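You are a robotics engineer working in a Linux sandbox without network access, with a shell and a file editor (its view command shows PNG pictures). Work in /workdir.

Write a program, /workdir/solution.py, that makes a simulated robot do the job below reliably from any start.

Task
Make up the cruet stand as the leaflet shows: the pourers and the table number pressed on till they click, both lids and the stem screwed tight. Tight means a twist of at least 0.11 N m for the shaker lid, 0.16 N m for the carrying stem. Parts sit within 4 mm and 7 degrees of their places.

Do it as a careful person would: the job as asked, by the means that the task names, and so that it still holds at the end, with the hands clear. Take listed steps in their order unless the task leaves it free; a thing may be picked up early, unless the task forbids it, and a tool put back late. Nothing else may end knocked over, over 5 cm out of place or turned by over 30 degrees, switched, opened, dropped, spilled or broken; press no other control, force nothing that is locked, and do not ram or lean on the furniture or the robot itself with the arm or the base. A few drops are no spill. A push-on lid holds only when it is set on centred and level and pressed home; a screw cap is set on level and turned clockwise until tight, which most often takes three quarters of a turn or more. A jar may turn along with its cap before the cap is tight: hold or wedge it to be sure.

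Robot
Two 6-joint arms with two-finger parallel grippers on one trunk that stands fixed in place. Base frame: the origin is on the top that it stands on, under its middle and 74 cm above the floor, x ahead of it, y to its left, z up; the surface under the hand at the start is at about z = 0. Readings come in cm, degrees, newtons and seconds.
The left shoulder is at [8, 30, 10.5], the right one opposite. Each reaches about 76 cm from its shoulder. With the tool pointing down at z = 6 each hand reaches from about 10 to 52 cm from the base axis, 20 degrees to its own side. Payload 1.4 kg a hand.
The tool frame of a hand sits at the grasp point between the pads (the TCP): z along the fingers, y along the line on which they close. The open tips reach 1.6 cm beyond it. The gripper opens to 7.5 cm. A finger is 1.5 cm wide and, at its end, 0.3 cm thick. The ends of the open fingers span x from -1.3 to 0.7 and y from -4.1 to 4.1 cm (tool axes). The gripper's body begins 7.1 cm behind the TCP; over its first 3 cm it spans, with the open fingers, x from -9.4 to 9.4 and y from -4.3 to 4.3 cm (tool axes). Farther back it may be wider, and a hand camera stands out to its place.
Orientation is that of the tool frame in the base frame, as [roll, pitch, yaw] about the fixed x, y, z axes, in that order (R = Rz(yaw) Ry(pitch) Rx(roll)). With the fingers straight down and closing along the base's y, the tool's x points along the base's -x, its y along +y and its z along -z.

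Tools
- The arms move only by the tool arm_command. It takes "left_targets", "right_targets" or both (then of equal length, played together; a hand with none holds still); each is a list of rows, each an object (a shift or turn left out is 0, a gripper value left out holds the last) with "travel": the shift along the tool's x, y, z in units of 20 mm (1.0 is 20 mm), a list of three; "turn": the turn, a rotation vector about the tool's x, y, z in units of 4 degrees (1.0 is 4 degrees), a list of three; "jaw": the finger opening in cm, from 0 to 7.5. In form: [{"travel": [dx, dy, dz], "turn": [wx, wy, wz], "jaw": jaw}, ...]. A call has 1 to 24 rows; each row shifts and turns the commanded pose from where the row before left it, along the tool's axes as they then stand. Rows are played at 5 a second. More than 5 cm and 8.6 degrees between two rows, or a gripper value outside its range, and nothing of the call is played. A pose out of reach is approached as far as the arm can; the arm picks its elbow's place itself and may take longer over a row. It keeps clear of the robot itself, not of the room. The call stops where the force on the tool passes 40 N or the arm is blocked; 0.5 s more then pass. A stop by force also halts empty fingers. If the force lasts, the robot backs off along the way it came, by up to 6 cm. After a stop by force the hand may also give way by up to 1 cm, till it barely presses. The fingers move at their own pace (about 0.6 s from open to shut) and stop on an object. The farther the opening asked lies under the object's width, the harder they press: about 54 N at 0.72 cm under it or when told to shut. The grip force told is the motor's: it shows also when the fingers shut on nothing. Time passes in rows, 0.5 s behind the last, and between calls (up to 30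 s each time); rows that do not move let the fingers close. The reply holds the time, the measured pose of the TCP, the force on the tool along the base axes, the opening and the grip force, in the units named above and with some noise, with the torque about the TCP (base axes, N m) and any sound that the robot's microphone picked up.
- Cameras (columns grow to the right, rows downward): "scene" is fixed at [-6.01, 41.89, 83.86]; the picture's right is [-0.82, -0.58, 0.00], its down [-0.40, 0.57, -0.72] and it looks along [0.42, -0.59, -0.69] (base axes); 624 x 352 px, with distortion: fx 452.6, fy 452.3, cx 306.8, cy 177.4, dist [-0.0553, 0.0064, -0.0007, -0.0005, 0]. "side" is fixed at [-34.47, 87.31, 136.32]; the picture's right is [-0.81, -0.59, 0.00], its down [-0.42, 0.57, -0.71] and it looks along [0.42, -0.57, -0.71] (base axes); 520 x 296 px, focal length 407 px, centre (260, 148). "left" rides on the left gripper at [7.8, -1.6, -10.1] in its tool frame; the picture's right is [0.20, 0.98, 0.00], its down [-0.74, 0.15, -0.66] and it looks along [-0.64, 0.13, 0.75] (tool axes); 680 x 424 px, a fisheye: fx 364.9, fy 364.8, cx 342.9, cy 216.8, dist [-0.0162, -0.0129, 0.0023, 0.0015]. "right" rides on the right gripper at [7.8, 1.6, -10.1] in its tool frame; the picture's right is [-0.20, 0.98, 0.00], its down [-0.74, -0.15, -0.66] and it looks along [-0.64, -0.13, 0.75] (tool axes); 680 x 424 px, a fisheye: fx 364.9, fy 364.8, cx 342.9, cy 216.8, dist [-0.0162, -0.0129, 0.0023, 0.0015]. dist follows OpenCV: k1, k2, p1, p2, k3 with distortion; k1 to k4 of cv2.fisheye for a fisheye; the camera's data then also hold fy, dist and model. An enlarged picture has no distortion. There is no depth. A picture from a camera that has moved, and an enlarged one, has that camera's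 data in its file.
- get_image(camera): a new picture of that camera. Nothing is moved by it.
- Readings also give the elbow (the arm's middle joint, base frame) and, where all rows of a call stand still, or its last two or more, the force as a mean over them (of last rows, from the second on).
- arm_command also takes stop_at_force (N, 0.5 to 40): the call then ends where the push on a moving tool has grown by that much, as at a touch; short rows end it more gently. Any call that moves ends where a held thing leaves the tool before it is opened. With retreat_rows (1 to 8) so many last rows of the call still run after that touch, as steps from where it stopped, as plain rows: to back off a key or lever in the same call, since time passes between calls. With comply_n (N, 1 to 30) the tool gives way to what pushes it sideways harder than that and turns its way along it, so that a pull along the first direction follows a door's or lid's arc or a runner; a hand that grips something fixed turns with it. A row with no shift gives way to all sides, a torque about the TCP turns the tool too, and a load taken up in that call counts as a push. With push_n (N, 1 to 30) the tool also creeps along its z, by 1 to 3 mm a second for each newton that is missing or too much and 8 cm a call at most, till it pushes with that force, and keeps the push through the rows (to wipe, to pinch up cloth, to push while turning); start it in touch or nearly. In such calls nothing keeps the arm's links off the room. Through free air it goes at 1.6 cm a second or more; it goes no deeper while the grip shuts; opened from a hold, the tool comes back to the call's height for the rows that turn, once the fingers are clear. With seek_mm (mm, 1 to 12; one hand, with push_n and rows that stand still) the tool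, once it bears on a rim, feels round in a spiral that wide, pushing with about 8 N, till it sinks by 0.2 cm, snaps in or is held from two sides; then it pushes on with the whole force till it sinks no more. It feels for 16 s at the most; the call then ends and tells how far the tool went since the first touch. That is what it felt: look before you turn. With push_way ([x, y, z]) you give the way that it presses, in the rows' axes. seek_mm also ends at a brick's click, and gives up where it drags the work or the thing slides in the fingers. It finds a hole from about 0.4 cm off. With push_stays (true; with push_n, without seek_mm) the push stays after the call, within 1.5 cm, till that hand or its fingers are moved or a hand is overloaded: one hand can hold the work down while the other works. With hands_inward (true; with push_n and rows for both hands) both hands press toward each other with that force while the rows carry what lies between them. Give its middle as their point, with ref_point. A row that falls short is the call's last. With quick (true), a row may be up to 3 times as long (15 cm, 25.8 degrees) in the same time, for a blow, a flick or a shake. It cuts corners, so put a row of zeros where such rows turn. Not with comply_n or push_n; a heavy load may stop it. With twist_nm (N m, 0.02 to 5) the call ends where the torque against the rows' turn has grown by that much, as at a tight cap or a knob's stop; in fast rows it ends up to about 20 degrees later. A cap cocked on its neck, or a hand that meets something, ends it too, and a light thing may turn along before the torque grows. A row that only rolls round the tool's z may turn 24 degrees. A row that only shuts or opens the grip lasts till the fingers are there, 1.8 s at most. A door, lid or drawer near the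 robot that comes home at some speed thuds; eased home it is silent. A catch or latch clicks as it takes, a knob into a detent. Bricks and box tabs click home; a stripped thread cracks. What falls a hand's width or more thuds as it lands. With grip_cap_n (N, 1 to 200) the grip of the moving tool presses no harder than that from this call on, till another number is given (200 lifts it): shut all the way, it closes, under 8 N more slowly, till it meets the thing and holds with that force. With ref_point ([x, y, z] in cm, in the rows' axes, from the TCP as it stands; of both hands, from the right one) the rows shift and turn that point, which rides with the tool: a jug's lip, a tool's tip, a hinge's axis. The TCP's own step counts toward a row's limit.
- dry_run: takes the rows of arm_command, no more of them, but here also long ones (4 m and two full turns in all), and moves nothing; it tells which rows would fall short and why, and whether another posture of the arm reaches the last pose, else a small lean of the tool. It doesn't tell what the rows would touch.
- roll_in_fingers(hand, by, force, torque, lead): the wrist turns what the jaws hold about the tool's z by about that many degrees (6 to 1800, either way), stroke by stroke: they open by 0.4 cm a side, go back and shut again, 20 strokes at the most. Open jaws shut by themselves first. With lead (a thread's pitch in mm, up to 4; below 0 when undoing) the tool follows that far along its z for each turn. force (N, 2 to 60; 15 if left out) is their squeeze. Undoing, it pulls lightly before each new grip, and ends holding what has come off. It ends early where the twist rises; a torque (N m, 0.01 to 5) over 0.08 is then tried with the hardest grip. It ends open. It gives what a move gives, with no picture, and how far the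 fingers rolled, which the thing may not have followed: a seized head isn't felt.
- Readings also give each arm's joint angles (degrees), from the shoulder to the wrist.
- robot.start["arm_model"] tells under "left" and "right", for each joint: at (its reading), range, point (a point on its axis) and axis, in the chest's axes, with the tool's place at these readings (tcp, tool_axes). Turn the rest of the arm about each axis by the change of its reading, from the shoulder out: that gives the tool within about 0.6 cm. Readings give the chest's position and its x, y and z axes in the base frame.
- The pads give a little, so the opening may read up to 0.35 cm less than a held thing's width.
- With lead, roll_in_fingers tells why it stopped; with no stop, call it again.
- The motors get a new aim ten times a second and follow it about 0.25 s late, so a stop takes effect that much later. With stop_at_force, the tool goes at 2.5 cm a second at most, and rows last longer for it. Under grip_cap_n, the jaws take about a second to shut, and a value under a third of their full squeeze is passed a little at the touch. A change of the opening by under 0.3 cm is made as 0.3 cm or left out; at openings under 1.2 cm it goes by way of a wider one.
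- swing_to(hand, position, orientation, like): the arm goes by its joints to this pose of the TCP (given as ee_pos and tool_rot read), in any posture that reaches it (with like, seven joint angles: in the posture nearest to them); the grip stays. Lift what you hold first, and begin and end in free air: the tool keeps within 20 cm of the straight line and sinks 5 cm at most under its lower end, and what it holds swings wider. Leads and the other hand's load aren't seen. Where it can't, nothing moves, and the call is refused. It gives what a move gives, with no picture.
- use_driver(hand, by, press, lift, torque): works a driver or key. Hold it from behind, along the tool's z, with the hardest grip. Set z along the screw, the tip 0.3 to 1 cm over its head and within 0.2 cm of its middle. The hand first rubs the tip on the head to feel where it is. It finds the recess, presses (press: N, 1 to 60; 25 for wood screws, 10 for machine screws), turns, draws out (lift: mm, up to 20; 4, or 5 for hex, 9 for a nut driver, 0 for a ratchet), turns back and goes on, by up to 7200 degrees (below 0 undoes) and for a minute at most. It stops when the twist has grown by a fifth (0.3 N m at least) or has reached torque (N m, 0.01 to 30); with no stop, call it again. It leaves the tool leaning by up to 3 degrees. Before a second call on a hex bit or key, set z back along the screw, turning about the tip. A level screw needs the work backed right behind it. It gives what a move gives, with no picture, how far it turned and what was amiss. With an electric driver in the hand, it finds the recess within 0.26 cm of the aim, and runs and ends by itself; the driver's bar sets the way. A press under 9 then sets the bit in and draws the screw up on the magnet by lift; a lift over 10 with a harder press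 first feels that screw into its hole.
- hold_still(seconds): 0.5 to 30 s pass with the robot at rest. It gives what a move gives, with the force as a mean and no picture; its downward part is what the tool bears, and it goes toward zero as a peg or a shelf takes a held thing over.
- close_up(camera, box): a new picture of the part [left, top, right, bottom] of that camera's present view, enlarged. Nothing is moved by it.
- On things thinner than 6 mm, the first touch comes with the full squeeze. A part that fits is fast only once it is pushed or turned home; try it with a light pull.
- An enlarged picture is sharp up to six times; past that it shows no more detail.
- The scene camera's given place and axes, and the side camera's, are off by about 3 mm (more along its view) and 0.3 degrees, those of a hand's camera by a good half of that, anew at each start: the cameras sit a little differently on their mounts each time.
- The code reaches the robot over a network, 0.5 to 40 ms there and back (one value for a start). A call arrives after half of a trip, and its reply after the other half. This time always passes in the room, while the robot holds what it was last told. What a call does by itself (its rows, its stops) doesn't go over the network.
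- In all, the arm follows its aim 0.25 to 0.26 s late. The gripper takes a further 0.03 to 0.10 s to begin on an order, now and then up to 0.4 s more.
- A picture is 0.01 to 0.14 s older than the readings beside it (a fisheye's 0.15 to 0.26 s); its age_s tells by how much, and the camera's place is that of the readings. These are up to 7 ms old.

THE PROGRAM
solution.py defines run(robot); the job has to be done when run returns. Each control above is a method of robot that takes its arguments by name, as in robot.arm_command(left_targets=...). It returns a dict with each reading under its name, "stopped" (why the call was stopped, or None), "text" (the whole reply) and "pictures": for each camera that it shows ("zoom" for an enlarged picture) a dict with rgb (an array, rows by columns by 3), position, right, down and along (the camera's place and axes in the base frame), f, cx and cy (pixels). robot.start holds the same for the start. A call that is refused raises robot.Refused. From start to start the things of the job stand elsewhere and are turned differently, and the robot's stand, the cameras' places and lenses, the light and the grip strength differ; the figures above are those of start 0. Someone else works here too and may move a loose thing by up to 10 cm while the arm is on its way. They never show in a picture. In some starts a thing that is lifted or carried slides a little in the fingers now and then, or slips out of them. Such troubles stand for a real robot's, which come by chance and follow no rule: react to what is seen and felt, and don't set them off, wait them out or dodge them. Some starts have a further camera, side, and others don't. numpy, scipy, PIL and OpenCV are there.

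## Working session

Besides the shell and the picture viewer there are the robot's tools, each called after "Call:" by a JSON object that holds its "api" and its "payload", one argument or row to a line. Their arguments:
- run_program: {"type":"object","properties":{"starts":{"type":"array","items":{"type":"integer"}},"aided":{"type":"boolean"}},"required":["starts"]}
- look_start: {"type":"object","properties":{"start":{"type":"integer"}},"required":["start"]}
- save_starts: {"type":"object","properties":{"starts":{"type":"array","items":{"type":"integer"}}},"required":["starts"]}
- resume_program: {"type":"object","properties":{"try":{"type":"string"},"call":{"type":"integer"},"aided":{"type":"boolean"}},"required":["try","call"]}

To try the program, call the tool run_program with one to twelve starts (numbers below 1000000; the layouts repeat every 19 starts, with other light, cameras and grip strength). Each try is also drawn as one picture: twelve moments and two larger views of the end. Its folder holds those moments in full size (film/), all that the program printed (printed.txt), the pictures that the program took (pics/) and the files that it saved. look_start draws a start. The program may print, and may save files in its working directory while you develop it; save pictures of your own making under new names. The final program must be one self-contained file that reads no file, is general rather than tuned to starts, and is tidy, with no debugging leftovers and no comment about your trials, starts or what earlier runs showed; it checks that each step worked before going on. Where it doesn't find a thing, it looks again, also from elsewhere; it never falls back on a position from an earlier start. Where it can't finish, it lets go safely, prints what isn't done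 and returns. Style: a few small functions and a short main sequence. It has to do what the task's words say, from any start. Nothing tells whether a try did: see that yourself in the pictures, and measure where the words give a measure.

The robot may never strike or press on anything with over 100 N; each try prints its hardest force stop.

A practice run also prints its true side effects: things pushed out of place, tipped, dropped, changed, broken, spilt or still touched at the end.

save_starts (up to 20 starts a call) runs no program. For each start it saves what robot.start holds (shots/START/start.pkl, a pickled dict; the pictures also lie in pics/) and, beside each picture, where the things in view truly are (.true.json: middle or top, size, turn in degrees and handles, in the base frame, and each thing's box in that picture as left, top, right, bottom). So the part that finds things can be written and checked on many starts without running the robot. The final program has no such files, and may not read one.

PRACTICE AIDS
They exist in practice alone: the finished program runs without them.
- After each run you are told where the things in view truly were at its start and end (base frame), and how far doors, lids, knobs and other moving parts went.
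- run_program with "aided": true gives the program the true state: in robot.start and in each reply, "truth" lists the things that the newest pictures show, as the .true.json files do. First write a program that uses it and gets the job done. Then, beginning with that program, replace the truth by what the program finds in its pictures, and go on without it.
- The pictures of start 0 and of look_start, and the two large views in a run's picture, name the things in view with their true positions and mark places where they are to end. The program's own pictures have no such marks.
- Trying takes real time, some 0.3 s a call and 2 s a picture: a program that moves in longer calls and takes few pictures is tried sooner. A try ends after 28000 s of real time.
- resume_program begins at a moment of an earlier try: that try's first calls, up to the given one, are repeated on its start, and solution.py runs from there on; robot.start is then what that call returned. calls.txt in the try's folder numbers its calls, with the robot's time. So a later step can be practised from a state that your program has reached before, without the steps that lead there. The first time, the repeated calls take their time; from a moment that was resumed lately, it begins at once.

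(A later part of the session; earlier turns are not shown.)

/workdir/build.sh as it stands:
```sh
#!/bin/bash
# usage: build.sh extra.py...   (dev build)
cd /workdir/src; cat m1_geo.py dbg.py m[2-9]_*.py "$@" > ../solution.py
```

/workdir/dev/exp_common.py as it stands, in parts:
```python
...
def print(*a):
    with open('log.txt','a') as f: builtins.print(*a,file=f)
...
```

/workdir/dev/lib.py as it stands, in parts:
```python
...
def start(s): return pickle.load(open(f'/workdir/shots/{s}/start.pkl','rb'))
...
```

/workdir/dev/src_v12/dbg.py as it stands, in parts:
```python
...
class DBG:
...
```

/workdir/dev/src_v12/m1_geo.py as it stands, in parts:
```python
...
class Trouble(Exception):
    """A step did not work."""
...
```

View /workdir/tmp/m.png

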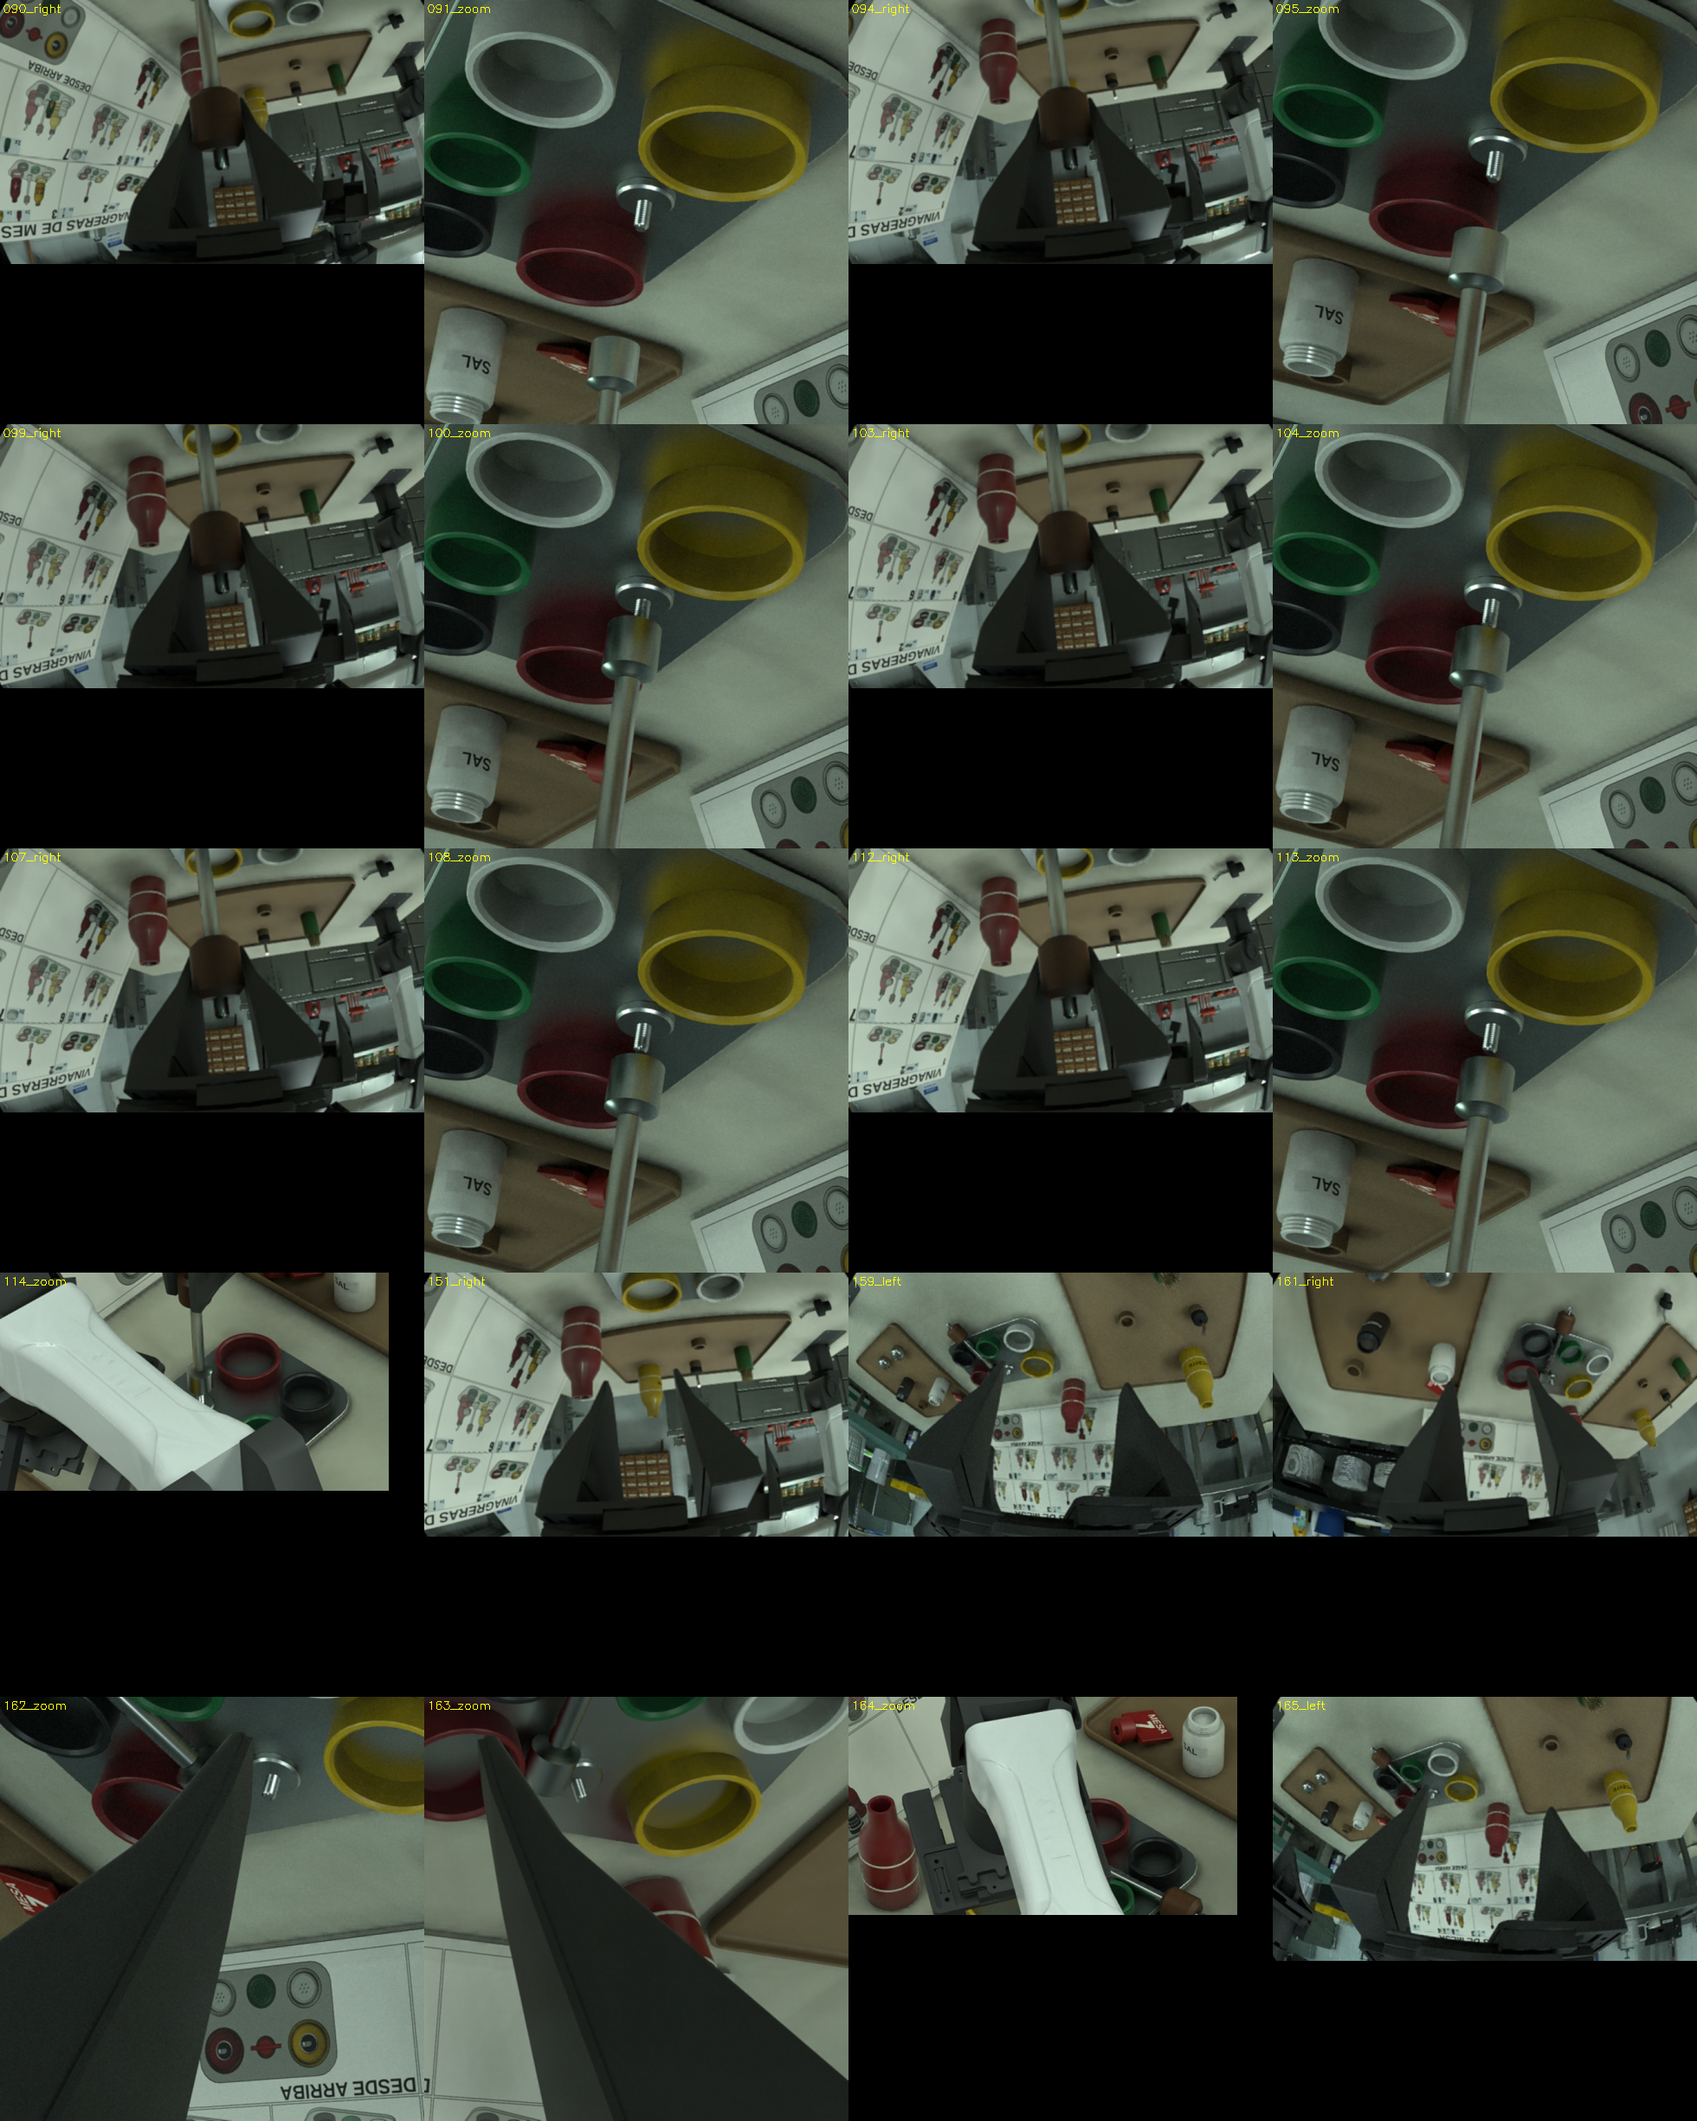

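View /workdir/tmp/a.png

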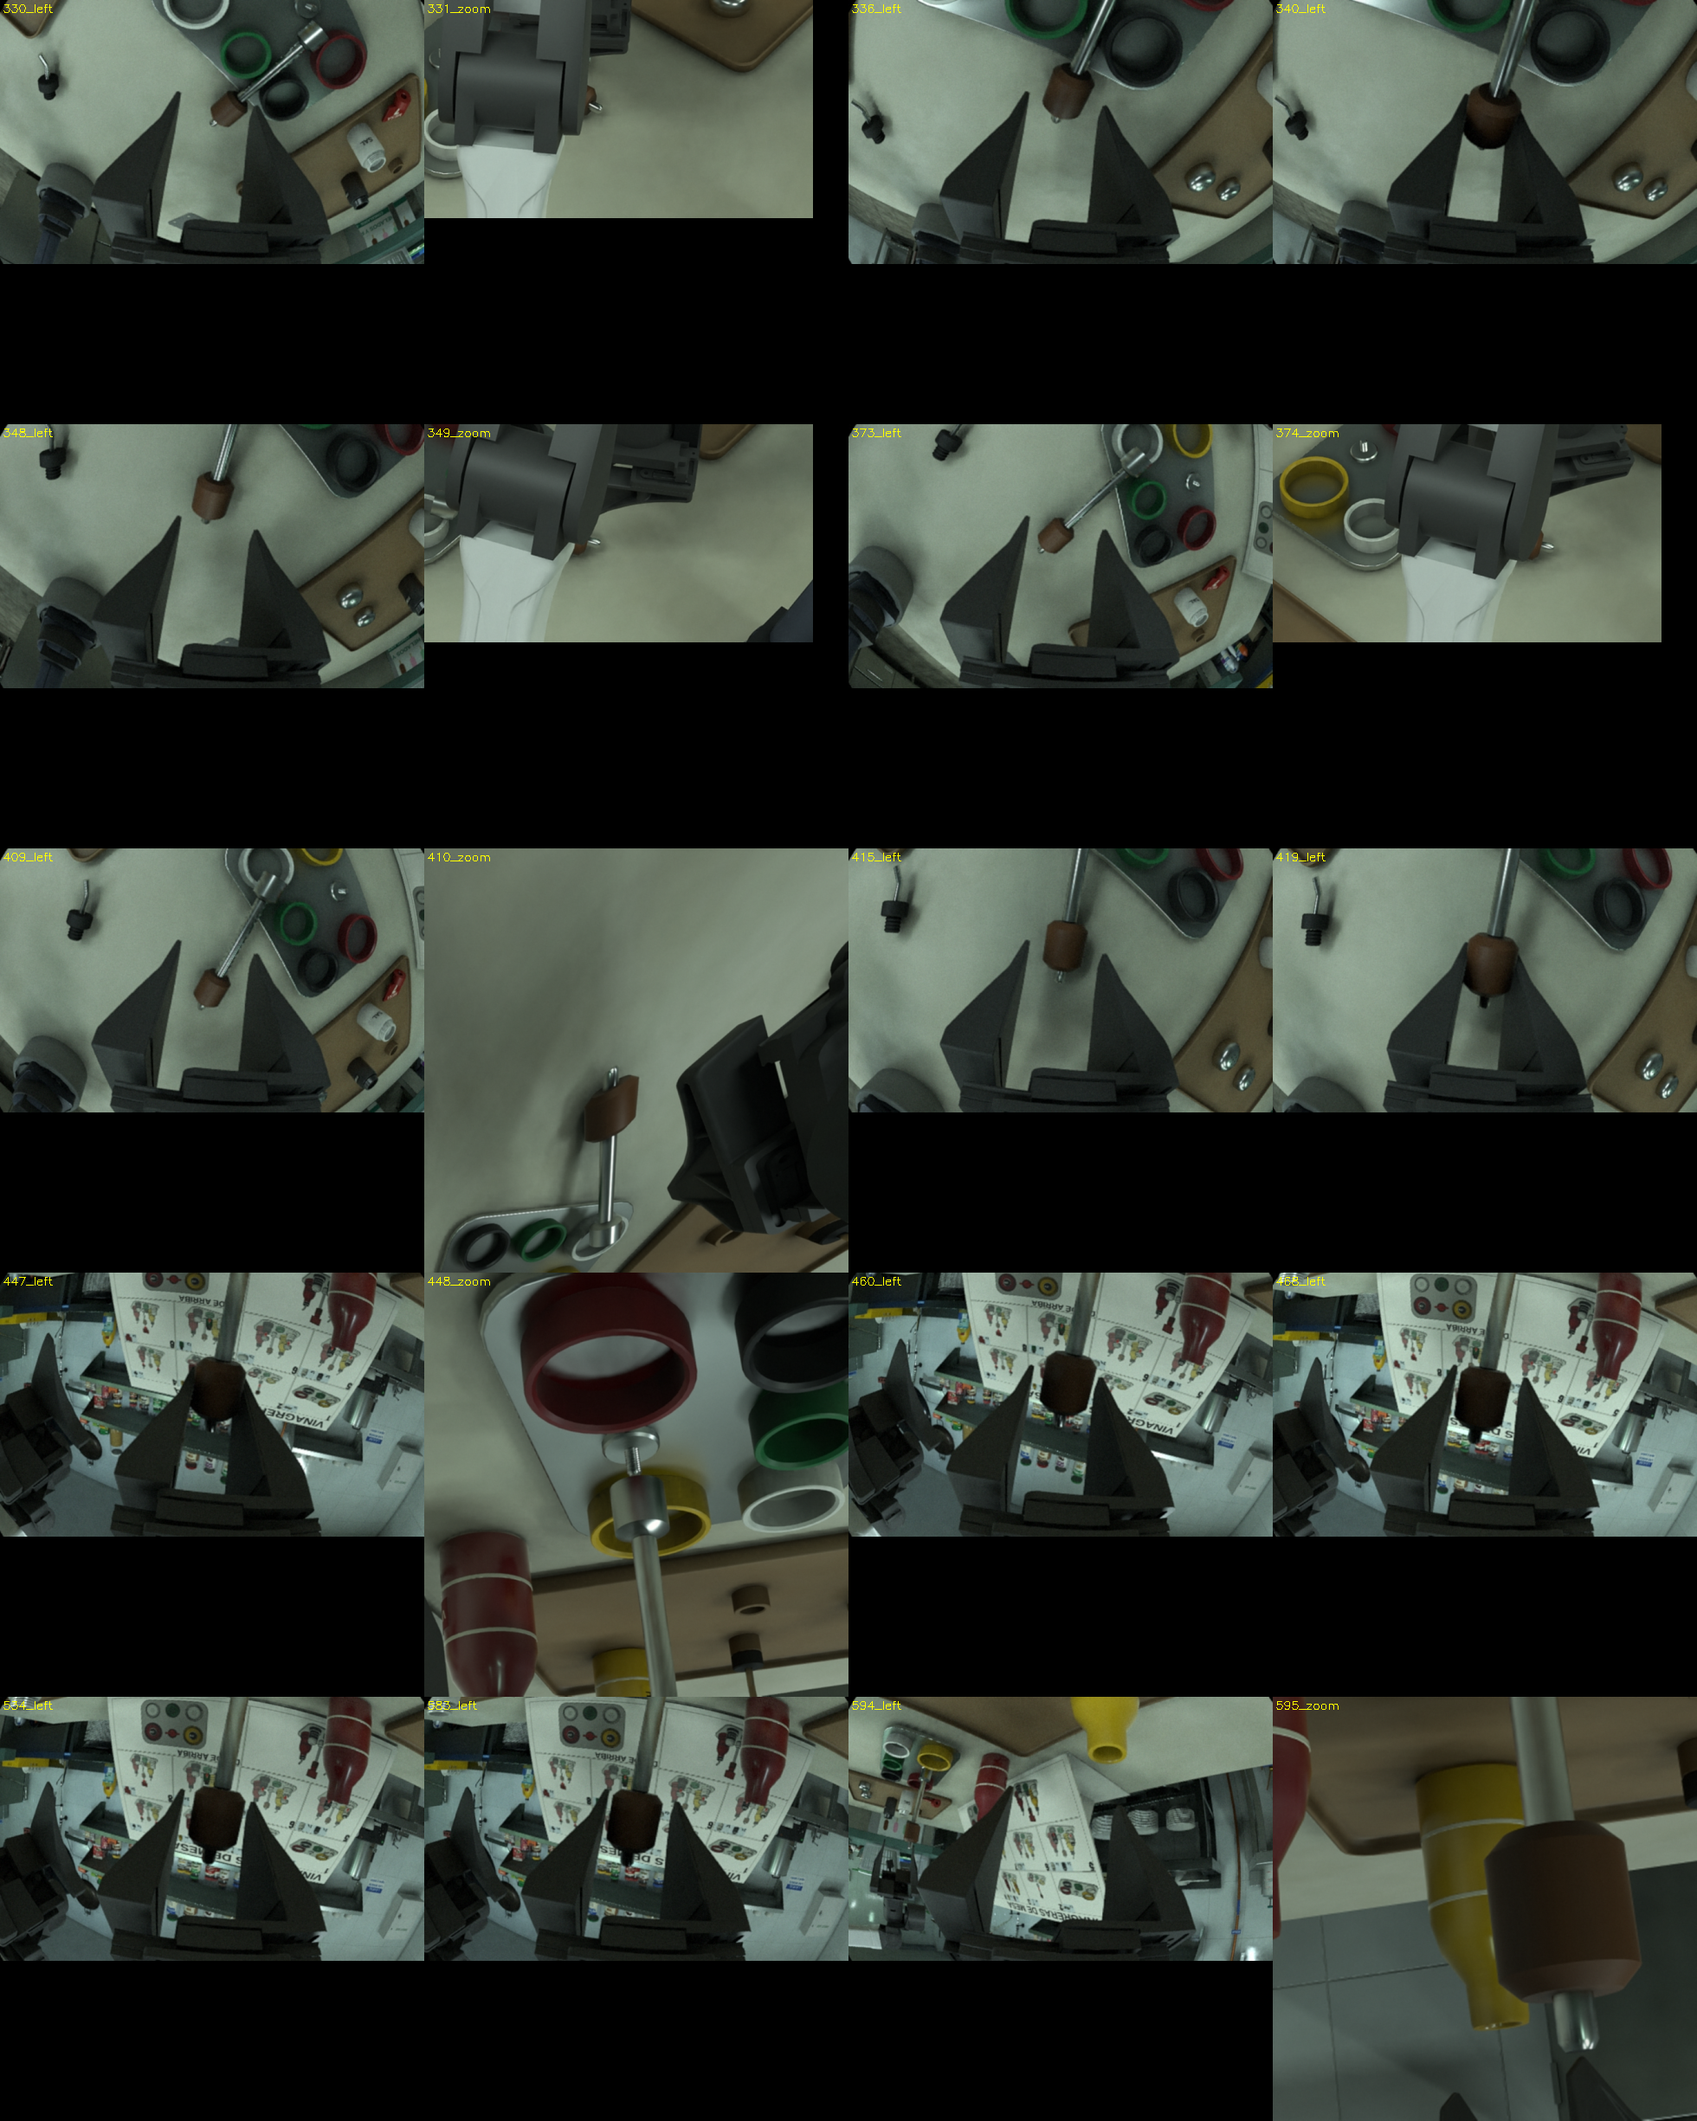

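```bash
cd /workdir; ls -ld --time-style=full-iso runs/032*/film.png | awk '{print $7,$9}'; python3 - <<'EOF'
import glob,re
for d in sorted(glob.glob('/workdir/runs/032*')):
    L=[l.split() for l in open(d+'/calls.txt')]
    s=''.join({'arm_command':'a','get_image':'G','close_up':'z'}.get(l[3],'?') for l in L)
    tours=[m.start()+1 for m in re.finditer('aGaGaGaGz',s)]
    longs=[(m.start()+1,len(m[0])) for m in re.finditer('a{12,}',s)]
    print(d[-3:],len(s),'tours',tours,'long runs',longs)
EOF
```

```text
00:00:00.000000000 runs/032_start210/film.png
00:00:00.000000000 runs/032_start211/film.png
00:00:00.000000000 runs/032_start212/film.png
00:00:00.000000000 runs/032_start213/film.png
00:00:00.000000000 runs/032_start214/film.png
00:00:00.000000000 runs/032_start215/film.png
00:00:00.000000000 runs/032_start216/film.png
00:00:00.000000000 runs/032_start217/film.png
00:00:00.000000000 runs/032_start218/film.png
00:00:00.000000000 runs/032_start219/film.png
00:00:00.000000000 runs/032_start220/film.png
00:00:00.000000000 runs/032_start221/film.png
210 879 tours [6] long runs [(640, 13), (767, 13)]
211 923 tours [6] long runs [(637, 13), (790, 15), (912, 12)]
212 1305 tours [6, 145, 154, 169, 178, 194, 203, 219, 228, 244, 253, 269, 278, 319, 344, 353] long runs [(97, 32), (750, 13), (1060, 12), (1187, 14), (1294, 12)]
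213 968 tours [5] long runs [(627, 13), (855, 15), (957, 12)]
214 999 tours [6] long runs [(636, 12), (863, 15), (988, 12)]
215 957 tours [6] long runs [(382, 12), (677, 14), (831, 15), (945, 13)]
216 942 tours [6, 501, 510] long runs [(366, 12), (454, 13), (686, 12), (844, 14), (931, 12)]
217 951 tours [6] long runs [(619, 12), (842, 14), (940, 12)]
218 942 tours [6] long runs [(677, 13), (824, 15), (930, 13)]
219 1029 tours [6, 21, 48] long runs [(646, 13), (886, 14), (1018, 12)]
220 1016 tours [6] long runs [(670, 13), (887, 15), (1004, 13)]
221 1206 tours [6, 21] long runs [(475, 12), (745, 13), (1070, 15)]
```

```bash
cd /workdir; cat > src/x5.py <<'EOF'


_mount = mount
def mount(room, part, seat, later=()):
    reason = _mount(room, part, seat, later)
    if not later:
        raise Trouble('only the stem')
    return reason
DBG.final = lambda room: None
EOF
./build.sh x5.py; python3 -c "import solution"; python3 - <<'EOF'
import glob,re
for n in '216','221':
    L=[l.split() for l in open(f'/workdir/runs/032_start{n}/calls.txt')]
    s=''
    for l in L[280:]:
        c={'arm_command':'a','get_image':'G','close_up':'z'}.get(l[3],'?')
        if int(l[0])%100==81: s+='\n%4s %7s '%(l[0],l[1])
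        s+=c
    print(n,s)
EOF
grep -h "down stem" runs/0{27,30,31}*/log.txt | cut -c1-90
```

```text
216 
 281   551.9 GzzaaaaaGzzaaaaGzzaGaGaaaGaaaGGzzaGzzaGzzaGzzaaaaaGzzaaGzzaGaGaaaGaaaGGzzaGzzaGzzaGzzaaaaaaaaaaaaGaG
 381   701.0 azzzaazzzaaGaGaaaaaaaazzzaazzzaaGGzGzaaaaaGzaGaGaGaaaGaaaGGzzaGzzaGzzaGzzaaaaaaaaaaaaaGaGazzzaGaGaGa
 481   868.5 aaaaaaazzzaGaGzzzGGzaGaGaGaGzaGaGaGaGzzaaGzaGaGaaaGaaaGGzzaGzzaGzzaGzzaaaaaGzzaaaGzzaGaGaaaGaaGGzzaG
 581  1048.2 zzaGzzaGzzaaaaaGzzaaaaGzaGaGaaaGaaaGGzzaGzzaGzzaGzzaaaaaaaGaaaaaaaGaaaaaaaGaaaaaaaGaaaaaaaaaaGaaaaaa
 681  1212.3 aaaaGaaaaaaaaaaaaGzzaGaGGzzaGaaaGaaaaGGzzaGzzaGzzaGzzaaaaaaaGaaaaaaaGaaaaaaaGaaaaaaaGaaaaaaaGaaaaaaa
 781  1372.3 GaaaaaaaGaaaaaaaGaaaaaaaGaaaaaaaGaaaaaaaGaaaaaaaaaaGaaaaaaaaaaGaaaaaaaaaaaaaaGzaGaGaaaGaaaGGzzaGzzaG
 881  1534.9 zzaaaaaGzzaaaGGzGzzaaGzzaGaGaaaGaaaGGzzaGzzaGzzGzzaaaaaaaaaaaa
221 
 281   551.2 aGaGaaaGaaaaGGzzaGzzaGzzGzzaGzzGzzaGzzGzzaaaaaGzzaaaaaGzaGaGaGaaaGaaaGGzzaGzzaGzzGzzaGzzGzzaGzzGzzaG
 381   690.3 zzaaaaaaaaaaGGazzzaGaGaaaaaaaazzzaGaGaaaaaaaazzzaaGGzGzzaGzzaGaGaaaGaaGGzzaGzzaGzzaGzzaGzzaGzzaaaaaa
 481   818.1 aaaaaaGGazzzaaGaGaGaaaaaaaazzzaaGzzaGaGaaaGaaaGGzzaGzzaGzzaGzzaGzzaaaaaGzzaaaGzzaGaGaGaaaGaaGGzzaGzz
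 581   952.4 aGzzaGzzaGzzaaaaaGzzaaaGzzaGaGaaaGaaaaaaGGzzaGzzaGzzaGzzaaaaaaaGaaaaaaaGaaaaaaaGaaaaaaaGaaaaaaaGaaaa
 681  1105.1 aaaGaaaaaaaGaaaaaaaGaaaaaaaaaaGaaaaaaaaaaGaaaaaaaaaaGaaaaaaaaaaGaaaaaaaaaaaaaGzzaGaGaGaaaGaGGzzaGzza
 781  1251.3 GzzaGzzaaaaaaaGaaaaaaaGaaaaaaaGaaaaaaaGaaaaaaaGaaaaaaaGaaaaaaaGaaaaaaaGaaaaaaaGaaaaaaaGaaaaaaaGaaaaa
 881  1409.0 aaGaaaaaaaGaaaaaaaGaaaaaaaGaaaaaaaGaaaaaaaaaaGaaaaaaaaaaGaaaaaaaaaaGaaaaaaaaaaGaaaaaaaaaaGaaaaaaaaaa
 981  1551.6 GaaaaaaaaaaGaaaaaaaaaaGaaaaaaaaaaGaaaaaaaaaaGaaaaaaaaaaGaaaaaaaaaaGaaaaaaaaaaGaaaaaaaaaaGaaaaaaaaaaa
1081  1693.0 aaaaGzaGaGaaaGaaaaGGzzaGzzaGzzGzzaGzzaGzzaGzzaaaaaGzzaaGGzGzaaGzaGaGaaaGaaaaaGGzzaGzzaGzzaGzzaGzzaaa
1181  1832.8 aaGzzaaaaGzaGaGaaaaaaaaaaa
[121|228]   down stem 0.38 [ 0.49  0.51 -0.12] tilt 1/0 [1.1, 1.4, 2.9]
[148|302]   down stem 0.36 [ 0.33 -0.01 -0.12] tilt 1/0 [-2.6, -0.3, 1.0]
[128|261]   down stem 0.44 [ 0.5   0.36 -0.04] tilt 0/0 [-1.4, 0.9, 1.6]
[119|216]   down stem 0.39 [ 0.64 -0.03 -0.11] tilt 0/0 [-1.9, 1.0, 0.3]
[58|139]   down stem 0.34 [ 0.16 -0.32 -0.16] tilt 1/0 [-1.0, 0.2, 1.1]
[96|230]   down stem 0.43 [-0.26 -0.12 -0.03] tilt 1/0 [-0.1, 0.4, 2.9]
[84|170]   down stem 0.40 [ 0.46 -0.22 -0.06] tilt 0/0 [0.3, 1.2, 2.2]
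[63|159]   down stem 0.40 [ 0.12  0.06 -0.06] tilt 0/0 [-1.2, -0.8, 0.8]
[76|159]   down stem 1.05 [-0.66  0.52 -0.18] tilt 0/1 [-0.5, 0.9, 2.8]
[81|167]   down stem 1.08 [-0.64  0.59 -0.16] tilt 0/1 [-4.5, -0.7, -0.4]
[86|176]   down stem 1.08 [-0.59  0.55 -0.16] tilt 0/1 [-1.7, 1.3, 0.8]
[91|185]   down stem 1.13 [-0.63  0.65 -0.11] tilt 1/1 [1.2, -0.9, 3.0]
[96|194]   down stem 1.14 [-0.68  0.63 -0.1 ] tilt 0/1 [-0.1, -0.7, 3.9]
[121|215]   down stem 0.48 [-0.58  0.38  0.04] tilt 1/0 [-0.4, 0.4, 0.9]
[148|292]   down stem 0.40 [ 1.09 -0.04 -0.07] tilt 1/0 [0.4, 0.7, 1.9]
[81|164]   down stem 0.39 [ 0.88  0.47 -0.08] tilt 0/0 [-1.2, 0.1, 2.5]
[131|281]   down stem 0.35 [ 0.64 -0.38 -0.13] tilt 1/0 [0.5, 0.3, 2.5]
[58|148]   down stem 0.41 [-0.05 -0.18 -0.08] tilt 1/0 [-0.3, -0.9, 0.6]
[115|244]   down stem 0.32 [-0.61 -0.26 -0.09] tilt 1/0 [0.0, 0.4, 1.6]
[93|227]   down stem 0.38 [ 0.4   0.54 -0.11] tilt 1/0 [-1.8, -0.2, 1.0]
[64|162]   down stem 0.39 [ 0.13 -0.18 -0.02] tilt 0/0 [-0.3, 0.7, 0.4]
[117|281]   down stem 0.34 [ 0.51  0.53 -0.14] tilt 1/0 [1.7, 1.3, 3.9]
[44|98]   down stem 0.38 [ 0.23 -0.34 -0.09] tilt 1/0 [0.1, -0.1, 3.4]
[92|221]   down stem 0.40 [ 0.59  0.39 -0.1 ] tilt 1/0 [4.7, 0.3, 5.0]
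[100|245]   down stem 0.39 [ 0.59  0.08 -0.08] tilt 1/0 [0.6, 1.6, 3.3]
[100|246]   down stem 0.30 [ 1.18  0.48 -0.18] tilt 0/0 [-4.5, -1.0, -0.9]
[95|219]   down stem 0.40 [ 0.48  0.62 -0.07] tilt 1/0 [2.4, 1.8, 1.7]
[105|245]   down stem 0.39 [ 0.35  0.03 -0.07] tilt 0/0 [4.8, 2.3, 4.4]
[80|169]   down stem 0.38 [-0.05  0.01 -0.13] tilt 0/0 [-0.6, -0.6, 1.2]
```

Call:
{"api": "run_program", "payload": {
  "starts": [212],
  "aided": true
}}

```text
start 212: the program ran to its end; ended at 447 s after 207 calls; force stops 0; side effects: none; picture: runs/033_start212/film.png
truly, at the start (base frame, cm): cruet stand base middle [38.0, -2.5, 1.3], turned -90.0 degrees; small oil cruet middle [46.2, 31.2, 5.7], turned -92.0 degrees; small vinegar cruet middle [50.3, 7.5, 5.3], turned 96.0 degrees; glazed salt shaker middle [39.9, -22.1, 3.4], turned 176.0 degrees; glazed pepper shaker middle [35.7, -32.8, 3.4], turned -89.0 degrees; toothpick holder middle [27.0, 26.4, 3.7], turned -92.0 degrees; cruet pourer middle [36.2, 31.6, 3.3], turned -92.0 degrees; cruet pourer middle [50.1, 1.2, 1.3], turned -167.0 degrees; shaker lid middle [26.6, -24.9, 1.4], turned -89.0 degrees; shaker lid middle [26.7, -32.9, 1.4], turned -89.0 degrees; carrying stem middle [45.3, -37.7, 7.6], turned -89.0 degrees; table number middle [47.0, -21.4, 1.3], turned -23.0 degrees; cruet tray middle [37.0, 26.5, 0.9], turned -92.0 degrees; cruet tray middle [36.2, -31.8, 1.1], turned -89.0 degrees; leaflet middle [65.3, -3.3, 13.3], turned -91.0 degrees; spray arm tray middle [30.0, 40.5, -24.4], turned -90.0 degrees
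truly, at the end (base frame, cm): cruet stand base middle [38.0, -2.5, 1.3], turned -90.0 degrees; small oil cruet middle [46.2, 31.2, 5.7], turned -92.0 degrees; small vinegar cruet middle [50.3, 7.5, 5.3], turned 96.0 degrees; glazed salt shaker middle [39.9, -22.1, 3.4], turned 176.0 degrees; glazed pepper shaker middle [35.7, -32.8, 3.4], turned -89.0 degrees; toothpick holder middle [27.0, 26.4, 3.7], turned -92.0 degrees; cruet pourer middle [36.2, 31.6, 3.3], turned -92.0 degrees; cruet pourer middle [19.2, 8.1, 1.2], turned -59.0 degrees; shaker lid middle [26.6, -24.9, 1.4], turned -89.0 degrees; shaker lid middle [26.7, -32.9, 1.4], turned -89.0 degrees; carrying stem middle [41.0, -2.5, 8.6], turned -28.0 degrees; table number middle [47.0, -21.4, 1.3], turned -23.0 degrees; cruet tray middle [36.2, -31.8, 1.1], turned -89.0 degrees; cruet tray middle [37.0, 26.5, 0.9], turned -92.0 degrees; salad spinner basket middle [35.0, -80.5, 16.9], turned to -0.0 degrees (shut 0.0, open 360.0); salad spinner lid middle [34.5, -80.5, 25.5], turned to -0.0 degrees (shut 0.0, open 105.0)
truly, parts that move: salad spinner basket turns from 0 (shut) to 360 (open) degrees: -0 at the start, -0 to -0 on the way, -0 at the end; salad spinner lid turns from 0 (shut) to 105 (open) degrees: -0 at the start, -0 to -0 on the way, -0 at the end
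Not done: the whole cruet stand (only the stem)
```

```bash
cd /workdir; cp dev/final_v12.py solution.py; grep -v "  call\|## " runs/033_start212/log.txt | sed -n '/PLAN stem/,$p' | cut -c1-210 | head -70; f=$(grep -l "down stem 1.05" runs/0*/log.txt); echo $f; grep -v "  call\|## " $f | sed -n '/PLAN stem/,/down stem 0.48/p' | cut -c1-200 | grep -v "^.* look"
```

```text
[55|164] PLAN stem 4.3 right 35 120 stand [0. 0. 1.] [3.   0.   1.45]
[59|186] look 29 right |u|=4.0 stand:0.42/196 first_tray:0.67/53 second_tray:0.92/25 leaflet:0.64/72 oil_cruet:0.68/8 vinegar_cruet:0.57/54 stem:0.68/88 salt_shaker:0.56/25 table_number:0.60/41 f:0.53/63 f:0.73
[59|186] look 30 scene |u|=1.8 first_tray:0.87/71 leaflet:0.59/9 pepper_shaker:0.74/38 stem:0.65/101 f:0.21/4 f:0.48/66
[59|186]   confirm stem 0.2 [0.68 0.65] [ 0.12 -0.78  0.  ] tilt 0/0
[61|190] look 31 right |u|=3.3 stand:0.51/44 first_tray:0.71/54 leaflet:0.68/65 vinegar_cruet:0.50/26 stem:0.60/89 salt_shaker:0.70/12 table_number:0.72/27 f:0.41/63 f:0.53/63
[63|193] look 32 right |u|=2.7 stand:0.50/38 first_tray:0.73/59 leaflet:0.72/64 vinegar_cruet:0.53/21 stem:0.53/105 salt_shaker:0.65/25 table_number:0.70/35 f:0.43/63 f:0.54/63
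[63|193]   hover stem [ 0.09 -0.75  0.05] tilt 1/0 miss [ 0.02  0.13  0.02 -0.    0.07  0.01] sd [0.15 0.25 0.18 0.08 0.04 0.05]
[65|196]   gripped stem 2.65 50.9 [ 0.09 -0.65  0.05] tilt 1/1
[67|198] look 33 right |u|=2.6 stand:0.47/35 first_tray:0.72/55 leaflet:0.70/69 vinegar_cruet:0.57/19 stem:0.48/111 salt_shaker:0.69/16 table_number:0.73/30 f:0.30/49 f:0.41/47
[70|212]   helper left [ -9.01  -6.92   8.98  72.5  -31.48  60.88] [ 0.4  -8.78 40.67] 0.0
[71|212] look 34 left |u|=3.7 stand:0.45/253 first_tray:0.83/91 second_tray:0.86/55 leaflet:0.71/64 oil_cruet:0.49/23 vinegar_cruet:0.50/60 pepper_shaker:0.77/10 stem:0.25/62 salt_shaker:0.60/25 first_lid:0.31/
[74|212] look 35 right |u|=7.1 stand:0.47/142 second_tray:0.90/96 leaflet:0.74/37 oil_cruet:0.47/23 vinegar_cruet:0.36/24 toothpick_holder:0.41/23 stem:0.50/109 first_pourer:0.52/18 second_pourer:0.66/26 f:0.59
[74|212] look 36 left |u|=5.1 stand:0.35/368 first_tray:0.41/39 leaflet:0.53/25 stem:0.20/52 salt_shaker:0.57/52 table_number:0.40/24
[74|212] look 37 scene |u|=4.2 stand:0.41/246 first_tray:0.86/22 leaflet:0.91/7 stem:0.64/51 salt_shaker:0.88/29 f:0.32/6
[74|212]   confirm stand 0.2 [0.47 0.35 0.41] [ 0.55 -0.4  -0.09] tilt 0/0
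[78|215] look 38 right |u|=4.1 stand:0.41/63 second_tray:0.92/104 leaflet:0.63/34 oil_cruet:0.00/3 vinegar_cruet:0.46/87 toothpick_holder:0.42/24 stem:0.49/110 first_pourer:0.56/21 second_pourer:0.54/19 f:0.70/
[78|215] look 39 left |u|=4.9 stand:0.38/320 first_tray:0.72/73 leaflet:0.63/28 stem:0.48/76 salt_shaker:0.65/70 table_number:0.40/51
[78|215] look 40 scene |u|=3.6 stand:0.40/226 first_tray:0.82/28 leaflet:0.94/10 stem:0.52/87 salt_shaker:0.87/42 table_number:0.49/25 f:0.61/7 f:0.69/26
[78|215]   confirm stem 0.2 [0.49 0.48 0.52] [ 0.56 -0.36 -0.03] tilt 0/0
[82|219] look 41 right |u|=4.7 stand:0.48/103 second_tray:0.90/100 leaflet:0.70/37 oil_cruet:0.15/9 vinegar_cruet:0.46/91 toothpick_holder:0.40/26 stem:0.48/113 first_pourer:0.49/22 second_pourer:0.67/32 f:0.70
[82|219] look 42 left |u|=3.6 stand:0.35/307 first_tray:0.70/62 leaflet:0.64/27 stem:0.44/81 salt_shaker:0.69/60 table_number:0.40/48
[82|219] look 43 scene |u|=2.8 stand:0.43/243 first_tray:0.79/24 leaflet:0.93/9 stem:0.45/68 salt_shaker:0.87/39 table_number:0.50/14 f:0.75/11 f:0.67/42
[82|219]   align stem [ 0.53 -0.41 -0.06] tilt 1/1 | [ 0.5  -0.39 -0.09] tilt 0/0 off [-0.25  0.16  0.28] tilt 0.5 sd [0.14 0.16 1.78 0.04 0.03 0.03]
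[86|222] look 44 right |u|=3.2 stand:0.46/82 second_tray:0.90/102 leaflet:0.66/37 vinegar_cruet:0.46/90 toothpick_holder:0.43/25 stem:0.46/112 first_pourer:0.55/21 second_pourer:0.66/29 f:0.67/58 f:0.36/3 f:0.6
[86|222] look 45 left |u|=3.2 stand:0.36/322 first_tray:0.70/63 leaflet:0.62/27 stem:0.47/81 salt_shaker:0.65/64 table_number:0.41/41
[86|222] look 46 scene |u|=2.5 stand:0.43/239 first_tray:0.80/24 leaflet:0.94/9 stem:0.52/67 salt_shaker:0.87/39 table_number:0.51/14 f:0.85/8 f:0.67/35
[86|222]   align stem [ 0.49 -0.39 -0.07] tilt 1/1 | [ 0.49 -0.39 -0.1 ] tilt 0/0 off [0.12 0.05 0.98] tilt 0.5 sd [0.13 0.14 1.71 0.04 0.03 0.03]
[90|226] look 47 right |u|=3.4 stand:0.50/99 second_tray:0.91/99 leaflet:0.71/37 oil_cruet:0.25/4 vinegar_cruet:0.47/90 toothpick_holder:0.41/25 stem:0.49/111 first_pourer:0.51/21 second_pourer:0.70/31 f:0.69/5
[90|226] look 48 left |u|=2.9 stand:0.35/313 first_tray:0.72/62 leaflet:0.65/27 stem:0.47/79 salt_shaker:0.67/64 table_number:0.42/44
[90|226] look 49 scene |u|=2.3 stand:0.43/236 first_tray:0.80/24 leaflet:0.93/9 stem:0.55/65 salt_shaker:0.87/39 table_number:0.51/13 f:0.81/10 f:0.69/40
[90|226]   align stem [ 0.52 -0.36 -0.06] tilt 0/1 | [ 0.48 -0.38 -0.09] tilt 0/0 off [-0.1   0.    0.49] tilt 0.2 sd [0.12 0.12 1.65 0.03 0.03 0.03]
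[94|229] look 50 right |u|=3.6 stand:0.46/91 second_tray:0.90/100 leaflet:0.68/36 oil_cruet:0.33/3 vinegar_cruet:0.44/90 toothpick_holder:0.41/25 stem:0.47/111 first_pourer:0.50/22 second_pourer:0.64/30 f:0.70/
[94|229] look 51 left |u|=3.0 stand:0.35/314 first_tray:0.71/62 leaflet:0.63/27 stem:0.52/80 salt_shaker:0.66/62 table_number:0.40/41
[94|229] look 52 scene |u|=2.2 stand:0.43/237 first_tray:0.79/24 leaflet:0.94/9 stem:0.55/68 salt_shaker:0.87/39 table_number:0.50/14 f:0.82/10 f:0.69/37
[94|229]   align stem [ 0.49 -0.39  0.01] tilt 0/1 | [ 0.47 -0.38 -0.1 ] tilt 0/0 off [ 0.02 -0.    0.76] tilt 0.2 sd [0.11 0.12 1.6  0.03 0.03 0.03]
[96|234]   down stem 0.33 [ 0.5  -0.4  -0.17] tilt 1/0 [-0.9, 0.6, 2.8]
[102|247] look 53 right |u|=3.5 stand:0.49/108 second_tray:0.91/97 leaflet:0.68/40 oil_cruet:0.38/14 vinegar_cruet:0.45/88 toothpick_holder:0.38/25 stem:0.61/109 first_pourer:0.47/22 second_pourer:0.67/31 f:0.5
[104|250]   gripped stem 2.65 50.7 [ 0.49 -0.32  0.03] tilt 1/0
[110|262] look 54 right |u|=3.4 stand:0.43/152 second_tray:0.91/89 leaflet:0.69/43 oil_cruet:0.39/14 vinegar_cruet:0.45/70 toothpick_holder:0.38/26 stem:0.55/124 first_pourer:0.55/21 second_pourer:0.69/31 f:0.5
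[112|265]   gripped stem 2.65 50.7 [ 0.49 -0.33  0.  ] tilt 1/0
[118|278] look 55 right |u|=3.4 stand:0.48/150 second_tray:0.92/93 leaflet:0.71/43 oil_cruet:0.36/31 vinegar_cruet:0.44/68 toothpick_holder:0.39/26 stem:0.59/122 first_pourer:0.53/22 second_pourer:0.67/33 f:0.6
[120|281]   gripped stem 2.65 51.3 [ 0.49 -0.33 -0.03] tilt 1/0
[126|294] look 56 right |u|=3.5 stand:0.49/147 second_tray:0.92/92 leaflet:0.74/42 oil_cruet:0.33/32 vinegar_cruet:0.43/70 toothpick_holder:0.39/26 stem:0.59/121 first_pourer:0.53/20 second_pourer:0.69/32 f:0.6
[128|296]   gripped stem 2.65 50.4 [ 0.5  -0.33  0.06] tilt 1/0
[134|309] look 57 right |u|=3.3 stand:0.48/161 second_tray:0.92/90 leaflet:0.73/42 oil_cruet:0.34/29 vinegar_cruet:0.45/66 toothpick_holder:0.40/25 stem:0.56/127 first_pourer:0.51/21 second_pourer:0.63/33 f:0.6
[136|312]   gripped stem 2.65 50.6 [ 0.49 -0.35  0.02] tilt 1/0
[142|324] look 58 right |u|=3.1 stand:0.45/148 second_tray:0.92/91 leaflet:0.73/43 oil_cruet:0.48/15 vinegar_cruet:0.46/71 toothpick_holder:0.37/26 stem:0.60/121 first_pourer:0.50/21 second_pourer:0.69/32 f:0.5
[144|327]   gripped stem 2.63 50.7 [ 0.49 -0.35 -0.01] tilt 1/0
[150|340] look 59 right |u|=3.3 stand:0.50/154 second_tray:0.92/90 leaflet:0.71/43 oil_cruet:0.48/17 vinegar_cruet:0.44/69 toothpick_holder:0.40/26 stem:0.59/123 first_pourer:0.48/21 second_pourer:0.68/33 f:0.6
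[152|343]   gripped stem 2.65 51.1 [ 0.49 -0.36  0.05] tilt 1/0
[158|355] look 60 right |u|=2.9 stand:0.47/151 second_tray:0.92/90 leaflet:0.74/43 oil_cruet:0.42/21 vinegar_cruet:0.43/69 toothpick_holder:0.40/25 stem:0.60/124 first_pourer:0.47/20 second_pourer:0.71/32 f:0.5
[160|358]   gripped stem 2.63 51.0 [ 0.48 -0.36  0.03] tilt 1/0
[166|371] look 61 right |u|=3.0 stand:0.49/151 second_tray:0.91/90 leaflet:0.73/42 oil_cruet:0.46/17 vinegar_cruet:0.44/68 toothpick_holder:0.37/26 stem:0.59/124 first_pourer:0.47/22 second_pourer:0.68/33 f:0.6
[168|373]   gripped stem 2.63 50.8 [ 0.48 -0.37 -0.01] tilt 1/0
[174|386] look 62 right |u|=3.2 stand:0.50/157 second_tray:0.92/88 leaflet:0.71/45 oil_cruet:0.29/12 vinegar_cruet:0.46/67 toothpick_holder:0.37/26 stem:0.58/123 first_pourer:0.51/20 second_pourer:0.69/32 f:0.5
[176|389]   gripped stem 2.65 51.0 [ 0.48 -0.37  0.06] tilt 1/0
[182|401] look 63 right |u|=2.9 stand:0.47/151 second_tray:0.92/89 leaflet:0.74/42 oil_cruet:0.43/31 vinegar_cruet:0.45/69 toothpick_holder:0.39/26 stem:0.60/122 first_pourer:0.49/21 second_pourer:0.66/32 f:0.6
[184|404]   gripped stem 2.65 51.0 [ 0.48 -0.37  0.03] tilt 1/0
[190|417] look 64 right |u|=2.9 stand:0.48/159 second_tray:0.91/89 leaflet:0.74/43 oil_cruet:0.51/16 vinegar_cruet:0.46/67 toothpick_holder:0.38/26 stem:0.60/125 first_pourer:0.47/20 second_pourer:0.67/31 f:0.6
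[192|420]   gripped stem 2.63 51.7 [ 0.48 -0.38 -0.01] tilt 2/0
[198|426] look 65 right |u|=3.4 stand:0.44/157 second_tray:0.92/87 leaflet:0.76/43 oil_cruet:0.53/32 vinegar_cruet:0.47/67 toothpick_holder:0.40/26 stem:0.54/126 first_pourer:0.48/19 second_pourer:0.69/32 f:0.6
[200|429]   gripped stem 2.68 51.0 [ 0.48 -0.38 -0.01] tilt 2/0
runs/027_start158/log.txt
[46|118] PLAN stem 4.1 right 30 135 stand [0. 0. 1.] [3.   0.   1.45]
[51|128]   confirm stem 0.2 [0.62 0.67] [-0.56  0.25 -0.07] tilt 0/0
[55|133]   hover stem [-0.49  0.21 -0.09] tilt 0/0 miss [ 0.32 -0.15 -0.2   0.02 -0.21 -0.05] sd [0.19 0.22 0.28 0.07 0.05 0.06]
[57|136]   gripped stem 2.65 56.4 [-0.49  0.41 -0.09] tilt 0/1
[62|148]   helper left [-57.43   0.     4.08  51.08  -1.49   1.63] [ -0.36 -10.07  41.4 ] 0.0
[66|148]   confirm stand 0.2 [0.48 0.35 0.36] [-0.65  0.45  0.01] tilt 1/0
[70|152]   confirm stem 0.2 [0.51 0.43] [-0.48  0.56  0.04] tilt 1/1
[74|155]   align stem [-0.63  0.5  -0.06] tilt 1/1 | [-0.65  0.41  0.  ] tilt 1/0 off [0.04 0.02 0.62] tilt 0.2 sd [0.14 0.16 1.92 0.04 0.03 0.04]
[76|159]   down stem 1.05 [-0.66  0.52 -0.18] tilt 0/1 [-0.5, 0.9, 2.8]
[81|167]   down stem 1.08 [-0.64  0.59 -0.16] tilt 0/1 [-4.5, -0.7, -0.4]
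[86|176]   down stem 1.08 [-0.59  0.55 -0.16] tilt 0/1 [-1.7, 1.3, 0.8]
[91|185]   down stem 1.13 [-0.63  0.65 -0.11] tilt 1/1 [1.2, -0.9, 3.0]
[96|194]   down stem 1.14 [-0.68  0.63 -0.1 ] tilt 0/1 [-0.1, -0.7, 3.9]
[98|196] TROUBLE the stem did not go into its place
[99|199]   helper left [-33.5   19.91 -20.91  69.08 -28.77  50.78] [ -0.29 -10.44  40.92] 0.0
[103|199]   confirm stand 0.2 [0.6  0.32 0.48] [-0.58  0.36 -0.  ] tilt 1/0
[107|202]   confirm stem 0.2 [0.44 0.58 0.52] [-0.55  0.52  0.15] tilt 1/0
[111|205]   align stem [-0.55  0.41  0.08] tilt 1/1 | [-0.6   0.37 -0.01] tilt 1/0 off [-0.01  0.29  0.67] tilt 0.6 sd [0.11 0.15 1.73 0.04 0.03 0.03]
[115|208]   align stem [-0.57  0.48  0.13] tilt 1/1 | [-0.6   0.37 -0.01] tilt 1/0 off [ 0.06 -0.11  0.82] tilt 0.4 sd [0.1  0.13 1.65 0.04 0.03 0.03]
[119|211]   align stem [-0.57  0.46  0.11] tilt 1/1 | [-0.61  0.37 -0.01] tilt 1/0 off [-0.05  0.05  0.6 ] tilt 0.2 sd [0.09 0.12 1.6  0.03 0.03 0.03]
[121|215]   down stem 0.48 [-0.58  0.38  0.04] tilt 1/0 [-0.4, 0.4, 0.9]
```

```bash
cd /workdir; cat > solution.py <<'EOF'
def run(robot):
    def tell(r):
        print({k: r[k] for k in ('right_ee_pos', 'right_tool_rot', 'right_force', 'right_grip_width')})
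        print([(t['name'], t['centre'], t['tilt']) for t in r.get('truth', []) if 'stem' in t['name'] or 'base' in t['name']])
    tell(robot.start)
    tell(robot.get_image(camera='left'))
    robot.close_up(camera='left', box=[270, 60, 420, 210])
    tell(robot.get_image(camera='right'))
    tell(robot.get_image(camera='scene'))
EOF
cat runs/032_start212/pics/112_right.json; echo; cat runs/032_start212/pics/113_zoom.json
```

```text
{"position": [38.6, -14.24, 18.04], "right": [-0.9723, 0.2183, 0.0838], "down": [0.1076, 0.0999, 0.9891], "along": [0.2076, 0.9707, -0.1207], "f": 364.9, "cx": 342.9, "cy": 216.8, "fy": 364.8, "dist": [-0.0162, -0.0129, 0.0023, 0.0015], "model": "fisheye", "age_s": 0.201}
{"position": [27.14, 32.04, 22.18], "right": [0.8905, 0.4158, -0.1849], "down": [0.2846, -0.1917, 0.9393], "along": [0.3552, -0.8891, -0.289], "f": 1631.4, "cx": 297.2, "cy": 714.8, "age_s": 0.195}
```

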